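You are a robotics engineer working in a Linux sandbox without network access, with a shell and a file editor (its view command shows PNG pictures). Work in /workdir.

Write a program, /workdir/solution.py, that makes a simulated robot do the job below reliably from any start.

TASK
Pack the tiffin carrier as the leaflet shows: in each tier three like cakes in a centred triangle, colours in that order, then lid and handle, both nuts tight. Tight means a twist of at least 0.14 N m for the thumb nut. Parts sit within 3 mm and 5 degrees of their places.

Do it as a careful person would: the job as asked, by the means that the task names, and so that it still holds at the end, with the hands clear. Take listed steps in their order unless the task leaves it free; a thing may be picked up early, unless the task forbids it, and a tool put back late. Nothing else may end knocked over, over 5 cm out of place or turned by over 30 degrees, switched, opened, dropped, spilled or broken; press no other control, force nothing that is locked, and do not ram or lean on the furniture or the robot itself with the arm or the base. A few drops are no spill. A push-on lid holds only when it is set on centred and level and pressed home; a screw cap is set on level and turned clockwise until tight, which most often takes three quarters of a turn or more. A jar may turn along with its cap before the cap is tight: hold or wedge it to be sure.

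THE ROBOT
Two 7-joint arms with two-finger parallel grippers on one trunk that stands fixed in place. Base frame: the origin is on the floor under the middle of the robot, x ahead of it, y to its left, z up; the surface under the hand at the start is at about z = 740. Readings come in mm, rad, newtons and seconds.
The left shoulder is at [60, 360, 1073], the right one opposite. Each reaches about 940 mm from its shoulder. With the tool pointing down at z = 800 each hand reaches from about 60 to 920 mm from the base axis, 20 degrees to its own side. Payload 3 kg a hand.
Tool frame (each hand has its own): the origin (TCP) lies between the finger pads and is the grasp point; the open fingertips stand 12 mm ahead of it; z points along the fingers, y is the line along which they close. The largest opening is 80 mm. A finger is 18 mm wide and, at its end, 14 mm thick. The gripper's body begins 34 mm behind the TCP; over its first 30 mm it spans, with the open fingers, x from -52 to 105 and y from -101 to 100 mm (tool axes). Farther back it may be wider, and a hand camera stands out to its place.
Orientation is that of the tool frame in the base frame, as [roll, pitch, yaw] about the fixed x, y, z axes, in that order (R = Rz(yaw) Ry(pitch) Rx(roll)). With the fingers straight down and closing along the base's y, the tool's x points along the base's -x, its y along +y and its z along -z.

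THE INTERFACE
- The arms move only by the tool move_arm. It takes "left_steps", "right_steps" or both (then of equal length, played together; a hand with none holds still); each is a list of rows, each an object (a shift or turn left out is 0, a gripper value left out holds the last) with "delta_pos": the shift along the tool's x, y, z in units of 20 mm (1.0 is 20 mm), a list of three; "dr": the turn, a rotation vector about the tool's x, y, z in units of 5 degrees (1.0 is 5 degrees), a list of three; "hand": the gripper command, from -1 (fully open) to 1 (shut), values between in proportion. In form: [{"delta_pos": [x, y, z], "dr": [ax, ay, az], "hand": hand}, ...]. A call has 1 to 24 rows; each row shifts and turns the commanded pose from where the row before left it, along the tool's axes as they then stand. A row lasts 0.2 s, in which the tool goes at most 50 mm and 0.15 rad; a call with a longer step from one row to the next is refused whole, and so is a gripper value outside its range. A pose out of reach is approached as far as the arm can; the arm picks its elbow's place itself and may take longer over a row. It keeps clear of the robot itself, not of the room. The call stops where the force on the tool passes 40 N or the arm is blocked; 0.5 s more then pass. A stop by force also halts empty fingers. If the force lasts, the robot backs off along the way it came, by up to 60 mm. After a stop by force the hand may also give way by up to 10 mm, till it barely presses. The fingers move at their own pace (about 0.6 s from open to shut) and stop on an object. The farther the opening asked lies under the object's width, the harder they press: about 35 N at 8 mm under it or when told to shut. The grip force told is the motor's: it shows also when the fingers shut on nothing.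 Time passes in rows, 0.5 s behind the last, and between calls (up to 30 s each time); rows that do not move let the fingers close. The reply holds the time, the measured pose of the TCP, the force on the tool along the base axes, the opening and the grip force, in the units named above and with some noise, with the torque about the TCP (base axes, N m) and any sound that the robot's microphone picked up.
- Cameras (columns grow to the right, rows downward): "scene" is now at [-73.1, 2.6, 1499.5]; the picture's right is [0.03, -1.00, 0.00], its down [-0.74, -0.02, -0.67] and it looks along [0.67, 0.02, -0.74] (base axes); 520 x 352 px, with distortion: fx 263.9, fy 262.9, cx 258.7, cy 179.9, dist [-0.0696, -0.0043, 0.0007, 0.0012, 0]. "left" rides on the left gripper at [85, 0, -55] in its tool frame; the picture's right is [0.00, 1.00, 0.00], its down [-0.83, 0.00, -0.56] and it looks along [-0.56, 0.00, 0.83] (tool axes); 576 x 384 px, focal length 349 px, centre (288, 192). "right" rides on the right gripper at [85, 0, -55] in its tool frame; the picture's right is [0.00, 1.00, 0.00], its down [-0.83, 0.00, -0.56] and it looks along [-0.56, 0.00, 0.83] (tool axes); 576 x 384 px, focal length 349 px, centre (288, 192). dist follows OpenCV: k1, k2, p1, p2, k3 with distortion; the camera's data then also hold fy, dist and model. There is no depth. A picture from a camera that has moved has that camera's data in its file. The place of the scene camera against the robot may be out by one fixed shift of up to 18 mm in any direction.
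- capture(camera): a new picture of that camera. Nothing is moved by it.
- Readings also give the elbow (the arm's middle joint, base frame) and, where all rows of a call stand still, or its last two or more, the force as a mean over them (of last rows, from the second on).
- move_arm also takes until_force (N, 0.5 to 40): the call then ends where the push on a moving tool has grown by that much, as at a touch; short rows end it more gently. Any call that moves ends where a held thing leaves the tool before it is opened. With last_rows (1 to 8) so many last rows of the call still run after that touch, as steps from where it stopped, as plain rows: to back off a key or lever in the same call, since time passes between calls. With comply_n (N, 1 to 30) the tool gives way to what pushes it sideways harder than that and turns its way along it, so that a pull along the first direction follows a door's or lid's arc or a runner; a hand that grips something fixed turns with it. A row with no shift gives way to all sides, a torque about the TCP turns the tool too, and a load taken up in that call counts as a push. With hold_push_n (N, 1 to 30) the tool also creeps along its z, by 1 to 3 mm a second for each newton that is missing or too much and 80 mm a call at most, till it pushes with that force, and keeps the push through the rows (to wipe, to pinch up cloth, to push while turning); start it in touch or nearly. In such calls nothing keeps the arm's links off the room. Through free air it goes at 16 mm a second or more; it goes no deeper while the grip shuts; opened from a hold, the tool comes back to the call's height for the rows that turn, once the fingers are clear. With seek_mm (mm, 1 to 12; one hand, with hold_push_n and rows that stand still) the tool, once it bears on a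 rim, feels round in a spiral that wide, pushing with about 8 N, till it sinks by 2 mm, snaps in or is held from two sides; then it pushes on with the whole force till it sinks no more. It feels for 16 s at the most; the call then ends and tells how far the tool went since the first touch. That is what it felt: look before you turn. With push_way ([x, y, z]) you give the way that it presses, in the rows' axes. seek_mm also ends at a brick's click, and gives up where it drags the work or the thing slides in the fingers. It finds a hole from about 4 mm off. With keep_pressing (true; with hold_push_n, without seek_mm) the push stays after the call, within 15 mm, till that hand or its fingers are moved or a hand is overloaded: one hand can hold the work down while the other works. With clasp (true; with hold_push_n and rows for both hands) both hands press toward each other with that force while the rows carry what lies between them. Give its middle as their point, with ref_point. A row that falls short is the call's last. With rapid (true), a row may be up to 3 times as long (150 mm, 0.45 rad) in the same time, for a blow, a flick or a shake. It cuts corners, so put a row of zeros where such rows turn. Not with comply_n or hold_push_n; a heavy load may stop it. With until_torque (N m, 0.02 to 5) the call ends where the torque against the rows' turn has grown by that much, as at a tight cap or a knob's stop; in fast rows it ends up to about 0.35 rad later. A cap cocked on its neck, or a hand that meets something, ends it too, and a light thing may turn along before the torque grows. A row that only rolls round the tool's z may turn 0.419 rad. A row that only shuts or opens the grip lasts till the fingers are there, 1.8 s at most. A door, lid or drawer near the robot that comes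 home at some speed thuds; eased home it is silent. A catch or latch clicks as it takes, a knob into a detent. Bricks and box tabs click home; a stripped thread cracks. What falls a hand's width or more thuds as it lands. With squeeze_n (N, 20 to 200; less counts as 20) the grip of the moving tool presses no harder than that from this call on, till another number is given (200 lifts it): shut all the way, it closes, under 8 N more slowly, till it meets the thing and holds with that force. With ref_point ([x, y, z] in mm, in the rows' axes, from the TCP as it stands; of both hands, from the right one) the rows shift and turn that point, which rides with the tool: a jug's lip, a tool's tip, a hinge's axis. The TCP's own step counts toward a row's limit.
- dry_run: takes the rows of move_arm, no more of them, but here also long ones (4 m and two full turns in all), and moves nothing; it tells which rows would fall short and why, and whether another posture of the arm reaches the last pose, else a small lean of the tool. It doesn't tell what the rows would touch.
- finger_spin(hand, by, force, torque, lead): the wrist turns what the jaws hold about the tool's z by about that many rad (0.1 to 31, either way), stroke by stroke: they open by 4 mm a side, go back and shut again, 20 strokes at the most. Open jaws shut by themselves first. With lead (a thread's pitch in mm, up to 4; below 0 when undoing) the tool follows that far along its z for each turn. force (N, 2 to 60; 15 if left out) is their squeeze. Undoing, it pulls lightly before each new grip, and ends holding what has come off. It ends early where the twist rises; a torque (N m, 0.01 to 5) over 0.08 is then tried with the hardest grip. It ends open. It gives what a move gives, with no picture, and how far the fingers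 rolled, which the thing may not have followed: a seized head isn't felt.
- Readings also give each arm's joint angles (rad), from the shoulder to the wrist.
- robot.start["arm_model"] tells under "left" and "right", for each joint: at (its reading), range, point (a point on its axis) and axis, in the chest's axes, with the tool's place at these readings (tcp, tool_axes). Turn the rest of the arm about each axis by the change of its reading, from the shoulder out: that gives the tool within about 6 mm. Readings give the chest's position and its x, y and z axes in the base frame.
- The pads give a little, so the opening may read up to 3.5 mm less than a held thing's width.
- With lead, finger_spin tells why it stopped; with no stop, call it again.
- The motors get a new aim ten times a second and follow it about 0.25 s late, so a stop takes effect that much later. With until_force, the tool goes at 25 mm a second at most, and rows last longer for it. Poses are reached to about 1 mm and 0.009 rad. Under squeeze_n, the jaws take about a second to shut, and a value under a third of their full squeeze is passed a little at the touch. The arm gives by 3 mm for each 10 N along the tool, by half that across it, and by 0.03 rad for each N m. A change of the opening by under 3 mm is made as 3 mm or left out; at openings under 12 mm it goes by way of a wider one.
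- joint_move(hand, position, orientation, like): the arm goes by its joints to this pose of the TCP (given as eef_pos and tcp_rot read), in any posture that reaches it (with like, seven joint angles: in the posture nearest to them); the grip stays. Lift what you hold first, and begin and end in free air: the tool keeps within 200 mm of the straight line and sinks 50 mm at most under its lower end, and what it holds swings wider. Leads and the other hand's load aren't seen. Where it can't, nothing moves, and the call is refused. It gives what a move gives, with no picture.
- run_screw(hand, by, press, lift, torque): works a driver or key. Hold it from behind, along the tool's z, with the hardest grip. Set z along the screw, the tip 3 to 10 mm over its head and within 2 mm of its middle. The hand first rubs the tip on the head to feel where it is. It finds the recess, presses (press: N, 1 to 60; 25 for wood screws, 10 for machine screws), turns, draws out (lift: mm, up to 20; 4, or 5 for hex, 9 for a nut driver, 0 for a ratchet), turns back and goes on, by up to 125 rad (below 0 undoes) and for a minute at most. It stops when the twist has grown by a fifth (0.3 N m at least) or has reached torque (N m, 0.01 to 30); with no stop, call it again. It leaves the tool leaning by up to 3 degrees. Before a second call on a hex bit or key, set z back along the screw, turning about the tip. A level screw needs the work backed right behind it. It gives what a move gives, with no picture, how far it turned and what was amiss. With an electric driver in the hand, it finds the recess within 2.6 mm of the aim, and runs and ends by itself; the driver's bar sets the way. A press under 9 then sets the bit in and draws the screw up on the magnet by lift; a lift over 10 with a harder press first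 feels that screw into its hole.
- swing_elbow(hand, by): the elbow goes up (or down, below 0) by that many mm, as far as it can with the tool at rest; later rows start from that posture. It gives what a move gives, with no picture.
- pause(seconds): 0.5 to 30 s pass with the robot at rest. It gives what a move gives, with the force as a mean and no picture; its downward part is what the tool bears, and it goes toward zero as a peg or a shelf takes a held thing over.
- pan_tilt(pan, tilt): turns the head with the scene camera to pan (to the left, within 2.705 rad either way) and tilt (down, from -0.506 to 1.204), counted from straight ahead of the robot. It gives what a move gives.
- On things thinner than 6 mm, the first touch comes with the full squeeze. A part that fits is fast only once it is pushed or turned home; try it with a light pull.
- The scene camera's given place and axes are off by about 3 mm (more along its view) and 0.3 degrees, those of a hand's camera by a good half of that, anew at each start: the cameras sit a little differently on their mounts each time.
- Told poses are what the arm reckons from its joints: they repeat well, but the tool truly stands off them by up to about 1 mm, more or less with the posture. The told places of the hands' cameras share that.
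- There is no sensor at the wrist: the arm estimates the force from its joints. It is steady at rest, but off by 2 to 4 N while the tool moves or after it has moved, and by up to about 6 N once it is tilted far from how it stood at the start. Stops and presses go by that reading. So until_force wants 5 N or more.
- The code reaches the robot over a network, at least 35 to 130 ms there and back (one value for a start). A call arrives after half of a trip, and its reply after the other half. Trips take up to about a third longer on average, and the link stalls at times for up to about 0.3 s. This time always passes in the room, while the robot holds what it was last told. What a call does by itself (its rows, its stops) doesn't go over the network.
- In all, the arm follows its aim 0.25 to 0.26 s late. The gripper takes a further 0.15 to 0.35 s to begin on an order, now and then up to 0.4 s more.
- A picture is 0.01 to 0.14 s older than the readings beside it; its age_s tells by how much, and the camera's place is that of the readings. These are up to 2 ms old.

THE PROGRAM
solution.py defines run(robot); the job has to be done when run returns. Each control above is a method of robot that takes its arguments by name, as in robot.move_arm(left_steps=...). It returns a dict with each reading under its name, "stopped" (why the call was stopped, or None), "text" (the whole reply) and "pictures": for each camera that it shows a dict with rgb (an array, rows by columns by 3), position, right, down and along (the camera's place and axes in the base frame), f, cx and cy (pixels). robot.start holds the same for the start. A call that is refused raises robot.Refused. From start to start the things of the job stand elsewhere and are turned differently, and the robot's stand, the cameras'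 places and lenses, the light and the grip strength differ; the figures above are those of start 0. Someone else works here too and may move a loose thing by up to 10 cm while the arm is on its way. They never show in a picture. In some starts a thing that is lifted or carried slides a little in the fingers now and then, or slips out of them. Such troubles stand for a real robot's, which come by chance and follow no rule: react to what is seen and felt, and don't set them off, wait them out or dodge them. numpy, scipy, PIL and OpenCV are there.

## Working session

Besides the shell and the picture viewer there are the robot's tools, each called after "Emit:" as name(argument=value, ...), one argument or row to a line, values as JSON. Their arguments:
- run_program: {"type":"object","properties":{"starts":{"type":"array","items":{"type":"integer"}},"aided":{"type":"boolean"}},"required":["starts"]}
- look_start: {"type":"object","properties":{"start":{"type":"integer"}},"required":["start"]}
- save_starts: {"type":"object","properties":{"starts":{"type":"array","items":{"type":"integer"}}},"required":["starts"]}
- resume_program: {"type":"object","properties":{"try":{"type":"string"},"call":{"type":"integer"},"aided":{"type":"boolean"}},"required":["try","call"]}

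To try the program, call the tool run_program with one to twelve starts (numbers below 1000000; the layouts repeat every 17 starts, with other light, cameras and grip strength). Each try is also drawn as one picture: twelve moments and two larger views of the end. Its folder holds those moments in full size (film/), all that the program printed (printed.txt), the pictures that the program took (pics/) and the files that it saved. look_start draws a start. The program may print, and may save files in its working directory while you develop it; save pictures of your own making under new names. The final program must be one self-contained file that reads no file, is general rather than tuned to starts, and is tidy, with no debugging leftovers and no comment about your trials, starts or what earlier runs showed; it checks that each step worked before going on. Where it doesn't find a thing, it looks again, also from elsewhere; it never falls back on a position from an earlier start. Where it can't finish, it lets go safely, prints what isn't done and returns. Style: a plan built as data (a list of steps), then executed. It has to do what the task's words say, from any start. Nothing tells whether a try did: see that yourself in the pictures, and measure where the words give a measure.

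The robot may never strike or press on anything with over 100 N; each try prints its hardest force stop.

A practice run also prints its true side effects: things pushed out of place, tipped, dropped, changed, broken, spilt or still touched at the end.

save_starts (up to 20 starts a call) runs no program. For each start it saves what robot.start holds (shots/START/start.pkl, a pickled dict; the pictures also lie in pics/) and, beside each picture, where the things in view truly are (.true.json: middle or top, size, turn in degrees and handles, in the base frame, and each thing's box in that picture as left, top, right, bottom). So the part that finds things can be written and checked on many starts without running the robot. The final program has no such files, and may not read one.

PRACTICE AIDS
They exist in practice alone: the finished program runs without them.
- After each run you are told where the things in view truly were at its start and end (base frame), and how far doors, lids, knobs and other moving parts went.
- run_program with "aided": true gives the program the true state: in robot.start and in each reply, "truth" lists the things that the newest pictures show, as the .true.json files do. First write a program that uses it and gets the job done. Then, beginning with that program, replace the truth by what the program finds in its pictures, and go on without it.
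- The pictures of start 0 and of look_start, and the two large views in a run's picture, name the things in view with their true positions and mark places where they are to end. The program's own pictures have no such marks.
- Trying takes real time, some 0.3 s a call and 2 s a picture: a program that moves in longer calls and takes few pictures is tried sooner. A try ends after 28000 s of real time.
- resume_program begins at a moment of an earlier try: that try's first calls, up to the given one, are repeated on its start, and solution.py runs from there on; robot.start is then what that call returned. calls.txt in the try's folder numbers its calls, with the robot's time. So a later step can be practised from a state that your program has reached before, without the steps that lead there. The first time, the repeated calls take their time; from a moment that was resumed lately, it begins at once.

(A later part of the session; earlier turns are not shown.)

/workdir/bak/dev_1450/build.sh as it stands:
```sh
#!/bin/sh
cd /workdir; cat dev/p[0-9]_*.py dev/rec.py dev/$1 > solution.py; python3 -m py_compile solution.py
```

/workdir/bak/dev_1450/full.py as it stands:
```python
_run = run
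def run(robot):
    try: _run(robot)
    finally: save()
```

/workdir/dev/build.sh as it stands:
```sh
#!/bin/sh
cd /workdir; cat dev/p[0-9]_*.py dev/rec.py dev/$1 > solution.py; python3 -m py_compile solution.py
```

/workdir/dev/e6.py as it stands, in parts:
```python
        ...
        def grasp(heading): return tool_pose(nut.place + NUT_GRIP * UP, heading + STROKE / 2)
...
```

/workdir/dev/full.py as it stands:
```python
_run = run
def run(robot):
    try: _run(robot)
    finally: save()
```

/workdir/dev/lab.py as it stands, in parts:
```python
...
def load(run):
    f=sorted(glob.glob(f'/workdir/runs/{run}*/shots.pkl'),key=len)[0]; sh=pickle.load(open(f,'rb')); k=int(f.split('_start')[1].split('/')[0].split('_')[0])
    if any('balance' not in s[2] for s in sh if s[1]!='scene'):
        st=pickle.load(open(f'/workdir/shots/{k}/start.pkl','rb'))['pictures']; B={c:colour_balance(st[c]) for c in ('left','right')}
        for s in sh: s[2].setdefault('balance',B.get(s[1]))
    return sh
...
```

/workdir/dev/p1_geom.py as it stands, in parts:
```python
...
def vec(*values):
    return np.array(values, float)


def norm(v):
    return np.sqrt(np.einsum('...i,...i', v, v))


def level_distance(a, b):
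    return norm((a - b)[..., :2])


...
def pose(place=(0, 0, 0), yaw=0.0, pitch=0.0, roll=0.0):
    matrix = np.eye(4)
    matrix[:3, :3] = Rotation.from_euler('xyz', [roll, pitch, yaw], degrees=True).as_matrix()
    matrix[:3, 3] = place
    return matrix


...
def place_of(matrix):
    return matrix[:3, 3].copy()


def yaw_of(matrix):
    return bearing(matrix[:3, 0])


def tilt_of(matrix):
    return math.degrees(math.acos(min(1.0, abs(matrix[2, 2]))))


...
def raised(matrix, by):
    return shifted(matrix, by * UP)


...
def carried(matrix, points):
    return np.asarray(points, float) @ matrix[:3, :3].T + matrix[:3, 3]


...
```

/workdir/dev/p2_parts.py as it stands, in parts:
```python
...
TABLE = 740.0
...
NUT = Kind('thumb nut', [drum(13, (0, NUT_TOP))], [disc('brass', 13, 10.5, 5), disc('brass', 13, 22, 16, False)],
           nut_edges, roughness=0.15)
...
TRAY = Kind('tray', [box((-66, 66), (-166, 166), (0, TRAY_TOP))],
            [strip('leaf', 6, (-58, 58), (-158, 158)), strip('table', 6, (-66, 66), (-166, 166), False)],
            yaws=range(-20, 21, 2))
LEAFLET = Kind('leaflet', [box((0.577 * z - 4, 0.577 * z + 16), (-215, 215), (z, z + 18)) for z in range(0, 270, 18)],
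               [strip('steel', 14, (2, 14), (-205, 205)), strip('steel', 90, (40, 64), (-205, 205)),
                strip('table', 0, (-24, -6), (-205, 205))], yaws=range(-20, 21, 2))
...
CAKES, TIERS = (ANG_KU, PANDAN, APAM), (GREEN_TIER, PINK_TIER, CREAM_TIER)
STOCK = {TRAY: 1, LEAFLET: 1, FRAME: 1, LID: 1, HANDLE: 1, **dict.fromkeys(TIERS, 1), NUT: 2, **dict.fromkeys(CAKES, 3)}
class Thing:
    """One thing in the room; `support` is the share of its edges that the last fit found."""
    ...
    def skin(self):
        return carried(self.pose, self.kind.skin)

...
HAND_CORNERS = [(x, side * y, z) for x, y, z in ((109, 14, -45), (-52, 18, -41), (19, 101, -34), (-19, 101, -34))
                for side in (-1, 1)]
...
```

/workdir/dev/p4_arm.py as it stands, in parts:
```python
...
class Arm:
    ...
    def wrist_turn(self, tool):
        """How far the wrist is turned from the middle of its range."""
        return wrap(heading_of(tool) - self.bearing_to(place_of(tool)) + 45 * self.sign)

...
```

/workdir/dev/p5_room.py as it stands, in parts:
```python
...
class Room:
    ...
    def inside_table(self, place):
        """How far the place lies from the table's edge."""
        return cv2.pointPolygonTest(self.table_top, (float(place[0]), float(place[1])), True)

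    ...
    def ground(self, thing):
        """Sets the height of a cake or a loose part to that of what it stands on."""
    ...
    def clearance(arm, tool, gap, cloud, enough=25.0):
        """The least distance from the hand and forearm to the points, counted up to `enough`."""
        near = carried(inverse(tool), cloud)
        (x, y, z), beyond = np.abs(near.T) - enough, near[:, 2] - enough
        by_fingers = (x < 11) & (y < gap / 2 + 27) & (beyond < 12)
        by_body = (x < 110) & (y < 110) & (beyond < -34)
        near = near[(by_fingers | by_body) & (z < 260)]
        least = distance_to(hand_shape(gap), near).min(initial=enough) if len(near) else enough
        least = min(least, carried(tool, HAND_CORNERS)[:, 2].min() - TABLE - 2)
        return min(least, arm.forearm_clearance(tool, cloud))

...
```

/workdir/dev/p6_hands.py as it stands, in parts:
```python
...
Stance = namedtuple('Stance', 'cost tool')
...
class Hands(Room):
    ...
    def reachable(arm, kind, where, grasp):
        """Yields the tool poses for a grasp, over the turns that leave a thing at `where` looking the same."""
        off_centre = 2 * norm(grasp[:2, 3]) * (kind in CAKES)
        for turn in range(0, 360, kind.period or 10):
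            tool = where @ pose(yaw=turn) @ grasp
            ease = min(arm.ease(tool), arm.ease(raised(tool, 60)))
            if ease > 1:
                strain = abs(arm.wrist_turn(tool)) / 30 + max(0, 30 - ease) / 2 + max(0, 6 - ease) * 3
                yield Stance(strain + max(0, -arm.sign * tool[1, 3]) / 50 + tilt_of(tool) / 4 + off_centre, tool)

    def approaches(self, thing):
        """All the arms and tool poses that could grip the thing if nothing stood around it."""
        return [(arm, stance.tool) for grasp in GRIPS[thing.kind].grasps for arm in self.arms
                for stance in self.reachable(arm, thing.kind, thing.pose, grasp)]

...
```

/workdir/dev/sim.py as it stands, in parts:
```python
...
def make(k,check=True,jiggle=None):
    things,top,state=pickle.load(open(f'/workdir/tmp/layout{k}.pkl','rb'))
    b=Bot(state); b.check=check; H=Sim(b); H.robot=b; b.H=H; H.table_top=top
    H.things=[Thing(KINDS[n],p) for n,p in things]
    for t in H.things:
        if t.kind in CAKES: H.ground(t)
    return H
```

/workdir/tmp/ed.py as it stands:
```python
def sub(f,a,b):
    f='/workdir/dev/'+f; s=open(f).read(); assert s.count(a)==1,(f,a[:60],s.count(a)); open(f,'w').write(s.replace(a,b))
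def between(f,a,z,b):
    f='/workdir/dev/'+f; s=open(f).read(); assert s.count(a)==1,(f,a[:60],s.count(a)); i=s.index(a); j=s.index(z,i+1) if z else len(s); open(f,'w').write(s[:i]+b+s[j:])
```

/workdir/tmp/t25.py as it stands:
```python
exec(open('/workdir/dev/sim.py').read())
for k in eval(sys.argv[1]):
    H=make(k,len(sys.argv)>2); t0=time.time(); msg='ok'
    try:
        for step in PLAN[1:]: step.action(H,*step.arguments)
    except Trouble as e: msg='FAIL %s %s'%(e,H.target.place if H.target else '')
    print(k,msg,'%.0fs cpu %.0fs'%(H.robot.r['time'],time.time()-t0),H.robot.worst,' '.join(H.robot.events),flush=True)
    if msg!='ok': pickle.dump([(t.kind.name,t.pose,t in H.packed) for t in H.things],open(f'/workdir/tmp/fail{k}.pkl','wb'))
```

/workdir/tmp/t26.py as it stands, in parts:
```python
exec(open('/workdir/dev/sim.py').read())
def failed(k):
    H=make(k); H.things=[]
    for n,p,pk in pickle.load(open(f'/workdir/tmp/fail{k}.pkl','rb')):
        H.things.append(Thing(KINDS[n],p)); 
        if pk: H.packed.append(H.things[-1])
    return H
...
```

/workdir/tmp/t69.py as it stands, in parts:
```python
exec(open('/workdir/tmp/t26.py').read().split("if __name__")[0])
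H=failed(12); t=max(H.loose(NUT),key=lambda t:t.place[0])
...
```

```bash
cd /workdir && cat > tmp/e.py <<'E'
exec(open('/workdir/tmp/ed.py').read())
f='p6_hands.py'
sub('p5_room.py',"        least = min(least, carried(tool, HAND_CORNERS)[:, 2].min() - TABLE - 2)\n","")
between(f,"        off_centre = 2 *","    def approaches",'''        headroom = carried(where @ grasp, HAND_CORNERS)[:, 2].min() - TABLE
        awkward = tilt_of(grasp) / 4 + 2 * max(0, 14 - headroom) + 2 * norm(grasp[:2, 3]) * (kind in CAKES)
        for turn in range(0, 360, kind.period or 10) if headroom > 4 else ():
            tool = where @ pose(yaw=turn) @ grasp
            ease = min(arm.ease(tool), arm.ease(raised(tool, 60)))
            if ease > 1:
                stretch = max(0, 30 - ease) / 2 + 3 * max(0, 6 - ease)
                yield Stance(awkward + stretch + abs(arm.wrist_turn(tool)) / 30 + max(0, -arm.sign * tool[1, 3]) / 50, tool)

''')
s=open('/workdir/dev/sim.py').read()
s+='''
def random_layout(seed):
    """Parts drawn from the known layouts, relative to the table, with noise."""
    g=np.random.default_rng(seed); L=[pickle.load(open(f'/workdir/tmp/layout{k}.pkl','rb')) for k in range(17)]
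    def origin(l): t=l[1].reshape(-1,2); return vec(t[:,0].min(),(t[:,1].min()+t[:,1].max())/2,0)
    k=int(g.integers(17)); H=make(k,False); o=origin(L[k]); H.things=[t for t in H.things if t.kind in (TRAY,LEAFLET)]
    for kind,count in STOCK.items():
        for n in range(count if kind.edges else 0):
            for attempt in range(500):
                l=L[g.integers(17)]; c=[p for nm,p in l[0] if nm==kind.name or kind in CAKES and 'cake' in nm]; p=c[g.integers(len(c))]
                q=place_of(p)-origin(l)+o+vec(*g.normal(0,15+attempt/5,2),0); q[2]=TABLE
                t=Thing(kind,pose(q,yaw_of(p)+g.normal(0,8))); reach=min(level_distance(q,a.shoulder) for a in H.arms)
                if reach>(882 if kind in (*CAKES,NUT) else 820 if kind in TIERS else 770) or H.inside_table(q)<(0 if kind in CAKES else kind.radius*.6): continue
                foot=cKDTree(t.skin[:,:2])
                if all(foot.query(u.skin[:,:2])[0].min()>(22 if u.kind is not TRAY else 6) for u in H.things if not (u.kind is TRAY and kind in CAKES)): break
            else: raise Exception('no place')
            H.ground(t); H.things.append(t)
    return H
'''
open('/workdir/dev/sim.py','w').write(s)
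s=open('/workdir/tmp/t25.py').read().replace("H=make(k,len(sys.argv)>2);","H=make(k,len(sys.argv)>2) if k<17 else random_layout(k); H.robot.check=len(sys.argv)>2;")
open('/workdir/tmp/t25.py','w').write(s)
s=open('/workdir/tmp/t26.py').read().replace("H=make(k); H.things=[]","H=make(k) if k<17 else random_layout(k); H.things=[]")
open('/workdir/tmp/t26.py','w').write(s)
E
python3 tmp/e.py; cat > tmp/sim2.sh <<'E'
export OMP_NUM_THREADS=1 OPENBLAS_NUM_THREADS=1; (python3 tmp/t25.py "list($1)[::2]" $2 > tmp/a.txt 2>&1 &  python3 tmp/t25.py "list($1)[1::2]" $2 > tmp/b.txt 2>&1; wait); cat tmp/a.txt tmp/b.txt | sed "s/np.float64//g; s/  */ /g; s/\[ /[/g; s/(99, '')//" | cut -c1-330
E
timeout 578 sh tmp/sim2.sh "[12,3,9,4,100,101,102,103,104,105]"
```

```text
12 ok 981s cpu 34s  handle[590 118]>[660 400] SLIDE[652 74]+0 red_cake[700 -310]>[659 -500] thumb_nut[890 -63]>[779 -179]
9 ok 1107s cpu 75s  lid[574 363]>[579 400] SLIDE[695 222]+45 pink_tier[788 -79]>[820 539] thumb_nut[876 101]>[740 -19] handle[559 164]>[560 499] SLIDE[615 122]+0 thumb_nut[740 -19]>[759 300] thumb_nut[840 -212]>[740 -220]
100 ok 1225s cpu 58s  handle[560 131]>[680 580] SLIDE[636 102]+0 yellow_cake[571 -155]>[759 299] pink_tier[758 -126]>[780 420] red_cake[842 -41]>[740 -140] red_cake[496 -178]>[520 200] green_cake[641 -40]>[740 -59] yellow_cake[662 -362]>[699 -419] yellow_cake[491 -24]>[760 300] thumb_nut[863 -242]>[740 -240]
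102 ok 930s cpu 32s  red_cake[447 -209]>[680 280] green_cake[610 -289]>[680 -140]
104 ok 1078s cpu 71s  pink_tier[730 -248]>[740 -319] SLIDE[633 -87]+45 red_cake[476 -162]>[680 140] green_cake[450 -369]>[700 119] yellow_cake[438 -496]>[500 -599] thumb_nut[795 19]>[639 139]
3 ok 1211s cpu 98s  green_tier[809 325]>[720 400] SLIDE[800 190]+0 green_cake[871 22]>[719 279] SLIDE[820 30]+0 thumb_nut[896 168]>[819 240] handle[614 94]>[619 199] SLIDE[660 70]+45 red_cake[540 -92]>[760 379] pink_tier[849 -155]>[819 -119]
4 ok 1088s cpu 51s  red_cake[502 62]>[739 380] handle[567 36]>[580 340] SLIDE[555 -6]+0 red_cake[514 -456]>[540 -540] green_cake[831 15]>[720 139] yellow_cake[891 -298]>[739 -259] thumb_nut[893 335]>[760 340]
101 ok 1019s cpu 77s  handle[526 125]>[540 440] SLIDE[586 116]+0 red_cake[459 -163]>[680 -59] green_cake[596 -102]>[679 -80] yellow_cake[447 -283]>[680 -80] thumb_nut[744 75]>[740 280]
103 ok 896s cpu 51s  SLIDE[620 115]+45 thumb_nut[824 16]>[720 -120]
105 ok 945s cpu 43s  SLIDE[688 51]+45 red_cake[796 -44]>[700 -100]
```

```bash
cd /workdir && sh dev/build.sh full.py && (nohup sh tmp/sim2.sh "range(106,146)" > tmp/simall.out 2>&1 &) ; (sleep 200; top -b -n 1 | head -15 > tmp/top.txt) > /dev/null 2>&1 &
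```

```text
(no output)
```

Emit:
run_program(
  starts=[20,26,46,21],
  aided=true,
)

```text
start 20: the program ran to its end; ended at 425 s after 210 calls; force stops 0; side effects: none; picture: runs/052_start20/film.png
truly, at the start (base frame, mm): tiffin frame middle [761.0, 92.0, 830.0], turned -88.0 degrees; tiffin tier middle [811.0, 326.0, 763.0], turned 4.0 degrees; ang ku cake middle [525.0, -186.0, 751.0], turned -134.0 degrees; ang ku cake middle [540.0, -92.0, 754.0], turned 90.0 degrees; ang ku cake middle [609.0, -64.0, 757.0], turned 110.0 degrees; tiffin tier middle [850.0, -154.0, 763.0], turned -7.0 degrees; pandan cup cake middle [809.0, -271.0, 751.0], turned 151.0 degrees; pandan cup cake middle [872.0, 22.0, 751.0], turned -144.0 degrees; pandan cup cake middle [603.0, -175.0, 757.0], turned -107.0 degrees; tiffin tier middle [788.0, 557.0, 763.0], turned -101.0 degrees; apam cake middle [601.0, -343.0, 759.0], turned 25.0 degrees; apam cake middle [547.0, 71.0, 753.0], turned -128.0 degrees; apam cake middle [757.0, -377.0, 753.0], turned -94.0 degrees; tiffin lid middle [600.0, 304.0, 755.0], turned -79.0 degrees; tiffin handle middle [616.0, 95.0, 762.0], turned -88.0 degrees; thumb nut middle [898.0, 168.0, 747.0], turned 61.0 degrees
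truly, at the end (base frame, mm): tiffin frame middle [786.0, -108.0, 830.0], turned -31.0 degrees; tiffin tier middle [811.0, 326.0, 763.0], turned 4.0 degrees; ang ku cake middle [525.0, -186.0, 751.0], turned -134.0 degrees; ang ku cake middle [540.0, -92.0, 754.0], turned 90.0 degrees; ang ku cake middle [609.0, -64.0, 757.0], turned 110.0 degrees; tiffin tier middle [661.0, -440.0, 763.0], turned -7.0 degrees; pandan cup cake middle [809.0, -271.0, 751.0], turned 151.0 degrees; pandan cup cake middle [872.0, 22.0, 751.0], turned -144.0 degrees; pandan cup cake middle [603.0, -175.0, 757.0], turned -107.0 degrees; tiffin tier middle [788.0, 557.0, 763.0], turned -101.0 degrees; apam cake middle [601.0, -343.0, 759.0], turned 25.0 degrees; apam cake middle [547.0, 71.0, 753.0], turned -128.0 degrees; apam cake middle [757.0, -377.0, 753.0], turned -94.0 degrees; tiffin lid middle [600.0, 304.0, 755.0], turned -79.0 degrees; tiffin handle middle [641.0, 461.0, 762.0], turned -43.0 degrees; thumb nut middle [719.0, 260.0, 747.0], turned 88.0 degrees
stand the frame within reach: there is no way to fetch the pink tier
stand the frame within reach: there is no way to fetch the pink tier
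stand the frame within reach: the right arm stopped short: stopped in row 4 (right hand): the held thing left the tool; the commanded pose is now the measured one
stand the frame within reach: the right arm stopped short: stopped in row 3 (right hand): the held thing left the tool; the commanded pose is now the measured one
stand the frame within reach: the right arm stopped short: stopped in row 1 (right hand): the held thing left the tool; the commanded pose is now the measured one
Not done: stand the frame within reach, green tier onto the rods, three red cakes, pink tier onto the rods, three green cakes, cream tier onto the rods, three yellow cakes, lid, handle, first thumb nut, second thumb nut

start 26: the program ran to its end; ended at 2108 s after 960 calls; force stops 0; side effects: none; picture: runs/052_start26/film.png
truly, at the start (base frame, mm): tiffin frame middle [673.0, 144.0, 830.0], turned -88.0 degrees; tiffin tier middle [769.0, 387.0, 763.0], turned -73.0 degrees; ang ku cake middle [817.0, 166.0, 751.0], turned 42.0 degrees; ang ku cake middle [472.0, -8.0, 751.0], turned 99.0 degrees; ang ku cake middle [669.0, -240.0, 751.0], turned -160.0 degrees; tiffin tier middle [790.0, -78.0, 763.0], turned -169.0 degrees; pandan cup cake middle [482.0, 216.0, 751.0], turned -25.0 degrees; pandan cup cake middle [495.0, 80.0, 751.0], turned -129.0 degrees; pandan cup cake middle [483.0, -231.0, 751.0], turned 157.0 degrees; tiffin tier middle [661.0, 607.0, 763.0], turned 99.0 degrees; apam cake middle [590.0, -289.0, 759.0], turned -54.0 degrees; apam cake middle [518.0, -292.0, 759.0], turned -109.0 degrees; apam cake middle [730.0, -220.0, 753.0], turned -81.0 degrees; tiffin lid middle [573.0, 365.0, 755.0], turned -86.0 degrees; tiffin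 handle middle [559.0, 165.0, 762.0], turned -96.0 degrees; thumb nut middle [876.0, 101.0, 747.0], turned 21.0 degrees
truly, at the end (base frame, mm): tiffin frame middle [605.0, 130.0, 830.0], turned -49.0 degrees; tiffin tier middle [606.0, 130.0, 771.0], turned -49.0 degrees; tiffin tier middle [605.0, 131.0, 813.0], turned -49.0 degrees; tiffin tier middle [606.0, 130.0, 855.0], turned 131.0 degrees; tiffin lid middle [606.0, 131.0, 889.0], turned -132.0 degrees; tiffin handle middle [605.0, 131.0, 926.0], turned 132.0 degrees; thumb nut middle [553.0, 190.0, 917.0], turned 114.0 degrees; thumb nut middle [657.0, 71.0, 917.0], turned -21.0 degrees
stand the frame within reach: the left arm stopped short: stopped in row 4 (left hand): the held thing left the tool; the commanded pose is now the measured one
three green cakes: the green cake is not in the hand
The carrier is packed.

start 46: the program ran to its end; ended at 2005 s after 940 calls; force stops 0; side effects: none; picture: runs/052_start46/film.png
truly, at the start (base frame, mm): tiffin frame middle [752.0, 35.0, 830.0], turned -162.0 degrees; tiffin tier middle [792.0, 255.0, 763.0], turned -85.0 degrees; ang ku cake middle [658.0, -476.0, 751.0], turned -21.0 degrees; ang ku cake middle [534.0, -199.0, 751.0], turned -67.0 degrees; ang ku cake middle [700.0, -309.0, 755.0], turned -39.0 degrees; tiffin tier middle [783.0, -164.0, 763.0], turned -84.0 degrees; pandan cup cake middle [822.0, -359.0, 751.0], turned -72.0 degrees; pandan cup cake middle [530.0, -294.0, 751.0], turned -82.0 degrees; pandan cup cake middle [737.0, -428.0, 751.0], turned -30.0 degrees; tiffin tier middle [750.0, 514.0, 763.0], turned -104.0 degrees; apam cake middle [494.0, -97.0, 753.0], turned 147.0 degrees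; apam cake middle [596.0, -357.0, 759.0], turned -159.0 degrees; apam cake middle [675.0, -387.0, 759.0], turned 5.0 degrees; tiffin lid middle [610.0, 297.0, 755.0], turned -88.0 degrees; tiffin handle middle [591.0, 118.0, 762.0], turned -73.0 degrees; thumb nut middle [524.0, 404.0, 747.0], turned -82.0 degrees
truly, at the end (base frame, mm): tiffin frame middle [649.0, 75.0, 830.0], turned -164.0 degrees; tiffin tier middle [649.0, 75.0, 771.0], turned 15.0 degrees; tiffin tier middle [649.0, 76.0, 813.0], turned -163.0 degrees; tiffin tier middle [648.0, 75.0, 855.0], turned -164.0 degrees; tiffin lid middle [648.0, 75.0, 889.0], turned -162.0 degrees; tiffin handle middle [649.0, 75.0, 926.0], turned -163.0 degrees; thumb nut middle [724.0, 97.0, 917.0], turned -25.0 degrees; thumb nut middle [573.0, 53.0, 917.0], turned 22.0 degrees
three red cakes: the red cake is not in the hand
three red cakes: the red cake is not in the hand
three green cakes: the green cake is not in the hand
The carrier is packed.

start 21: the program ran to its end; ended at 2399 s after 1186 calls; force stops 0; side effects: none; picture: runs/052_start21/film.png
truly, at the start (base frame, mm): tiffin frame middle [676.0, -6.0, 830.0], turned -89.0 degrees; tiffin tier middle [721.0, 197.0, 763.0], turned -84.0 degrees; ang ku cake middle [503.0, 63.0, 751.0], turned 6.0 degrees; ang ku cake middle [603.0, -373.0, 757.0], turned 85.0 degrees; ang ku cake middle [514.0, -457.0, 755.0], turned 28.0 degrees; tiffin tier middle [750.0, -215.0, 763.0], turned -98.0 degrees; pandan cup cake middle [854.0, -466.0, 751.0], turned -83.0 degrees; pandan cup cake middle [833.0, 16.0, 751.0], turned 0.0 degrees; pandan cup cake middle [469.0, -381.0, 751.0], turned -46.0 degrees; tiffin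 tier middle [596.0, 472.0, 763.0], turned 117.0 degrees; apam cake middle [891.0, -298.0, 753.0], turned 83.0 degrees; apam cake middle [556.0, -272.0, 759.0], turned -90.0 degrees; apam cake middle [646.0, -501.0, 753.0], turned 157.0 degrees; tiffin lid middle [548.0, 224.0, 755.0], turned 78.0 degrees; tiffin handle middle [569.0, 37.0, 762.0], turned -80.0 degrees; thumb nut middle [895.0, 336.0, 747.0], turned 43.0 degrees
truly, at the end (base frame, mm): tiffin frame middle [555.0, -2.0, 830.0], turned -89.0 degrees; tiffin tier middle [555.0, -1.0, 771.0], turned -89.0 degrees; tiffin tier middle [554.0, -3.0, 813.0], turned -89.0 degrees; tiffin tier middle [555.0, -1.0, 855.0], turned 91.0 degrees; tiffin lid middle [556.0, 0.0, 889.0], turned 59.0 degrees; tiffin handle middle [555.0, 0.0, 926.0], turned -89.0 degrees; thumb nut middle [556.0, -81.0, 917.0], turned 109.0 degrees; thumb nut middle [553.0, 77.0, 917.0], turned 2.0 degrees
first thumb nut: the thumb nut cannot be made out in the hand
first thumb nut: the thumb nut cannot be made out in the hand
second thumb nut: the thumb nut cannot be made out in the hand
second thumb nut: the thumb nut cannot be made out in the hand
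second thumb nut: the thumb nut cannot be made out in the hand
second thumb nut: the thumb nut cannot be made out in the hand
The carrier is packed.
```

```bash
cd /workdir; cat tmp/top.txt | tail -9; cat tmp/a.txt tmp/b.txt | grep -c ok; cat tmp/a.txt tmp/b.txt | grep -v " ok " | sed "s/np.float64//g; s/  */ /g; s/\[ /[/g; s/(99, '')//" | cut -c1-330; cat runs/052_start20/notes.txt | cut -c1-190; grep -B7 -A1 "held thing" runs/052_start20/log.txt | cut -c1-150
```

```text
  PID USER      PR  NI    VIRT    RES    SHR S  %CPU  %MEM     TIME+ COMMAND
 9153 agent     20   0  403608  99004  46636 R  98.4   2.4   2:16.04 python3.13
 9154 agent     20   0  403124  99468  46588 R  98.4   2.4   2:15.61 python3.13
    1 root      10 -10   71400  18236   9912 S   0.0   0.4   1:46.30 process_a+
    2 root      20   0       0      0      0 S   0.0   0.0   0:00.00 kthreadd
    3 root      20   0       0      0      0 S   0.0   0.0   0:00.00 pool_work+
    4 root       0 -20       0      0      0 I   0.0   0.0   0:00.00 kworker/R+
    5 root       0 -20       0      0      0 I   0.0   0.0   0:00.00 kworker/R+
    6 root       0 -20       0      0      0 I   0.0   0.0   0:00.00 kworker/R+
40
[9] 65s r under gap 23.7 grip 0.1 Fz 1.2 frame [760.42  89.66 737.65] yaw 91.9 in hand [  0.1  -62.47  71.67] tilt 0.1 sup 0.77/1062
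        frame [763.    91.88 737.36] yaw 91.9 in hand [ -1.03 -65.69  71.97] tilt 0.1 sup 0.92/178
[9] 71s r taken gap 4.2 grip 39.7 Fz 0.8 frame [763.    91.88 740.  ] yaw 91.9 in hand [  0.29 -63.15  20.7 ] tilt 0.1 sup 0.77/1062
        8.82
[13] 105s l under gap 80.1 grip 0.0 Fz 0.1 handle [614.84  97.03 739.83] yaw 91.6 in hand [-0.75 -0.91 76.86] tilt 0.0 sup 0.84/818
        handle [615.12  96.88 739.64] yaw 91.7 in hand [-1.03 -1.07 77.06] tilt 0.0 sup 1.00/237
[13] 113s l taken gap 74.1 grip 39.9 Fz 0.4 handle [615.01  96.95 740.  ] yaw 91.6 in hand [-0.02  0.11 27.  ] tilt 0.0 sup 0.84/818
        5.13
[16] 146s l under gap 44.1 grip 0.0 Fz 1.0 thumb nut [897.   168.91 739.96] yaw -0.0 in hand [-45.34  -0.04  50.96] tilt 0.0 sup 1.00/228
        thumb nut [900.04 168.27 740.26] yaw -0.0 in hand [-42.98  -0.45  52.96] tilt 0.0 sup 1.00/76
[16] 152s l taken gap 25.2 grip 40.2 Fz 1.5 thumb nut [900.04 168.27 740.  ] yaw -0.0 in hand [-9.14 -0.6  14.71] tilt 0.0 sup 1.00/228
        86.02
TROUBLE 195.1 there is no way to fetch the pink tier
TROUBLE 247.2 there is no way to fetch the pink tier
[37] 303s r under gap 26.1 grip 0.0 Fz 1.1 pink tier [ 848.96 -155.56  737.4 ] yaw -7.4 in hand [-0.05 61.67 87.2 ] tilt 0.1 sup 0.86/972
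        pink tier [ 848.55 -154.74  736.85] yaw -7.4 in hand [ 0.85 61.85 87.75] tilt 0.1 sup 0.98/285
[37] 309s r taken gap 2.7 grip 39.7 Fz 1.9 pink tier [ 848.87 -155.13  740.  ] yaw -7.4 in hand [-0.25 61.86 37.3 ] tilt 0.1 sup 0.86/972
        9.02
[39] 339s r under gap 24.3 grip 0.2 Fz 1.4 frame [760.33  10.91 737.68] yaw 137.0 in hand [-17.62 -63.5   69.58] tilt 0.1 sup 0.78/1107
        frame [762.2   14.42 737.02] yaw 137.3 in hand [-17.44 -67.47  70.28] tilt 0.1 sup 0.86/202
[39] 345s r taken gap 3.6 grip 39.7 Fz 1.6 frame [762.2   14.42 740.  ] yaw 137.3 in hand [ -4.35 -62.72  22.31] tilt 0.1 sup 0.78/1107
        7.69
TROUBLE 353.9 the right arm stopped short: stopped in row 4 (right hand): the held thing left the tool; the commanded pose is now the measured one
[49] 409s r under gap 24.0 grip 0.2 Fz 1.5 frame [780.09 -89.33 737.7 ] yaw 139.3 in hand [-16.71 -63.34  70.13] tilt 0.0 sup 0.77/1086
        frame [783.47 -86.96 737.35] yaw 138.7 in hand [-15.81 -67.35  70.73] tilt 0.0 sup 0.90/161
[49] 415s r taken gap 3.6 grip 40.3 Fz 3.0 frame [783.47 -86.96 740.  ] yaw 138.7 in hand [ -5.55 -63.54  22.77] tilt 0.0 sup 0.77/1086
        6.06
TROUBLE 418.5 the right arm stopped short: stopped in row 3 (right hand): the held thing left the tool; the commanded pose is now the measured one
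TROUBLE 419.3 the right arm stopped short: stopped in row 1 (right hand): the held thing left the tool; the commanded pose is now the measured one
[39] 344.9 r move_arm n2 [0.0]  -> [737.3 -43.  763.1] h -202.4 t 14.0 F [0.6 0.6 1.6] M [0.1  0.13 0.19] gap 3.6 grip 39.7  <right joints allow a tur
[39] 345.9 r move_arm n2   -> [736.9 -43.6 764.7] h -202.5 t 14.0 F [ 0.8 -1.4 -3.2] M [0.03 0.2  0.05] gap 3.6 grip 39.7  <right joints allow a turn 
[39] 347.2 r move_arm n4   -> [742.6 -60.9 767.3] h -202.4 t 14.2 F [ 0.3 -0.7 -1.3] M [-0.07  0.36  0.06] gap 3.6 grip 39.6  <right joints allow a tu
[39] 348.6 r move_arm n4   -> [746.4 -79.6 765.5] h -202.3 t 14.1 F [ 1.1  0.4 -1.4] M [0.01 0.22 0.22] gap 3.6 grip 40.2  <right joints allow a turn 
[39] 350.0 r move_arm n4   -> [751.3 -96.9 766. ] h -202.6 t 14.0 F [-1.1  0.3 -2.5] M [-0.06  0.04  0.16] gap 3.6 grip 40.2  <right joints allow a tu
[39] 351.3 r move_arm n4   -> [ 755.9 -113.9  766.4] h -202.6 t 14.0 F [ 0.5 -0.4 -1.6] M [-0.2   0.03  0.08] gap 3.3 grip 39.9  <right joints allow a
[39] 352.7 r move_arm n4   -> [ 760.2 -133.8  764.8] h -202.1 t 13.8 F [ 0.  -0.8 -0.9] M [0.1  0.13 0.19] gap 3.3 grip 39.8  <right joints allow a tu
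[39] 353.9 r move_arm n4   -> [ 765.7 -150.3  766.8] h -202.1 t 13.9 F [ 1.7 -0.3  2.1] M [0.12 0.24 0.15] gap 0.0 grip 28.9 stopped in row 4 (right h
[39] 355.1 r move_arm n3   -> [ 765.9 -150.7  808.9] h -202.1 t 14.0 F [ 1.4 -0.5  1. ] M [0.06 0.23 0.04] gap 0.0 grip 29.3  <right joints allow a tu
--
[48] 407.2 r move_arm n5   -> [ 738.2 -137.   809.7] h -220.7 t 13.9 F [ 1.1 -0.4  1.4] M [0.18 0.17 0.06] gap 80.1 grip 0.0  <right joints allow a tu
[48] 409.0 r move_arm n2 [24.0]  -> [ 738.2 -137.   809.7] h -220.7 t 13.9 F [ 1.  -0.3  1.5] M [0.17 0.17 0.07] gap 24.0 grip 0.2  <right joints allo
[49] 410.5 r move_arm n4   -> [ 742.1 -133.8  790.5] h -221.2 t 13.9 F [ 0.4 -0.1  1.4] M [ 0.09 -0.07  0.2 ] gap 24.0 grip 0.0  <right joints allow a
[49] 413.3 r move_arm n11  {'until_force': 8} -> [ 741.6 -134.7  762.9] h -221.7 t 13.9 F [ 2.2 -0.9  2.5] M [ 0.1   0.2  -0.01] gap 24.0 grip 0.0  <r
[49] 414.7 r move_arm n2 [0.0]  -> [ 741.3 -134.5  763.4] h -221.5 t 14.0 F [ 0.5 -1.4  3. ] M [0.19 0.14 0.25] gap 3.6 grip 40.3  <right joints allow
[49] 415.6 r move_arm n2   -> [ 741.  -134.8  764. ] h -221.6 t 14.0 F [ 0.4 -1.4 -0.8] M [0.21 0.2  0.22] gap 3.6 grip 40.0  <right joints allow a tu
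[49] 416.8 r move_arm n3   -> [ 747.5 -148.2  766.9] h -221.1 t 14.1 F [ 0.9 -0.3 -1.3] M [ 0.05  0.26 -0.11] gap 2.7 grip 40.0  <right joints allow a
[49] 418.5 r move_arm n3   -> [ 752.6 -163.8  766.8] h -221.0 t 13.7 F [ 1.  -0.8  1.6] M [-0.09  0.21  0.07] gap 0.0 grip 31.4 stopped in row 3 (righ
[49] 419.3 r move_arm n3   -> [ 752.4 -163.8  783. ] h -221.0 t 13.7 F [ 0.8 -1.1  1.7] M [-0.05  0.18  0.15] gap 0.0 grip 31.0 stopped in row 1 (righ
[49] 420.2 r move_arm n2   -> [ 752.  -163.7  809. ] h -221.0 t 13.7 F [ 1.9 -0.2  1.5] M [0.01 0.16 0.2 ] gap 0.0 grip 30.9  <right joints allow a tu
```

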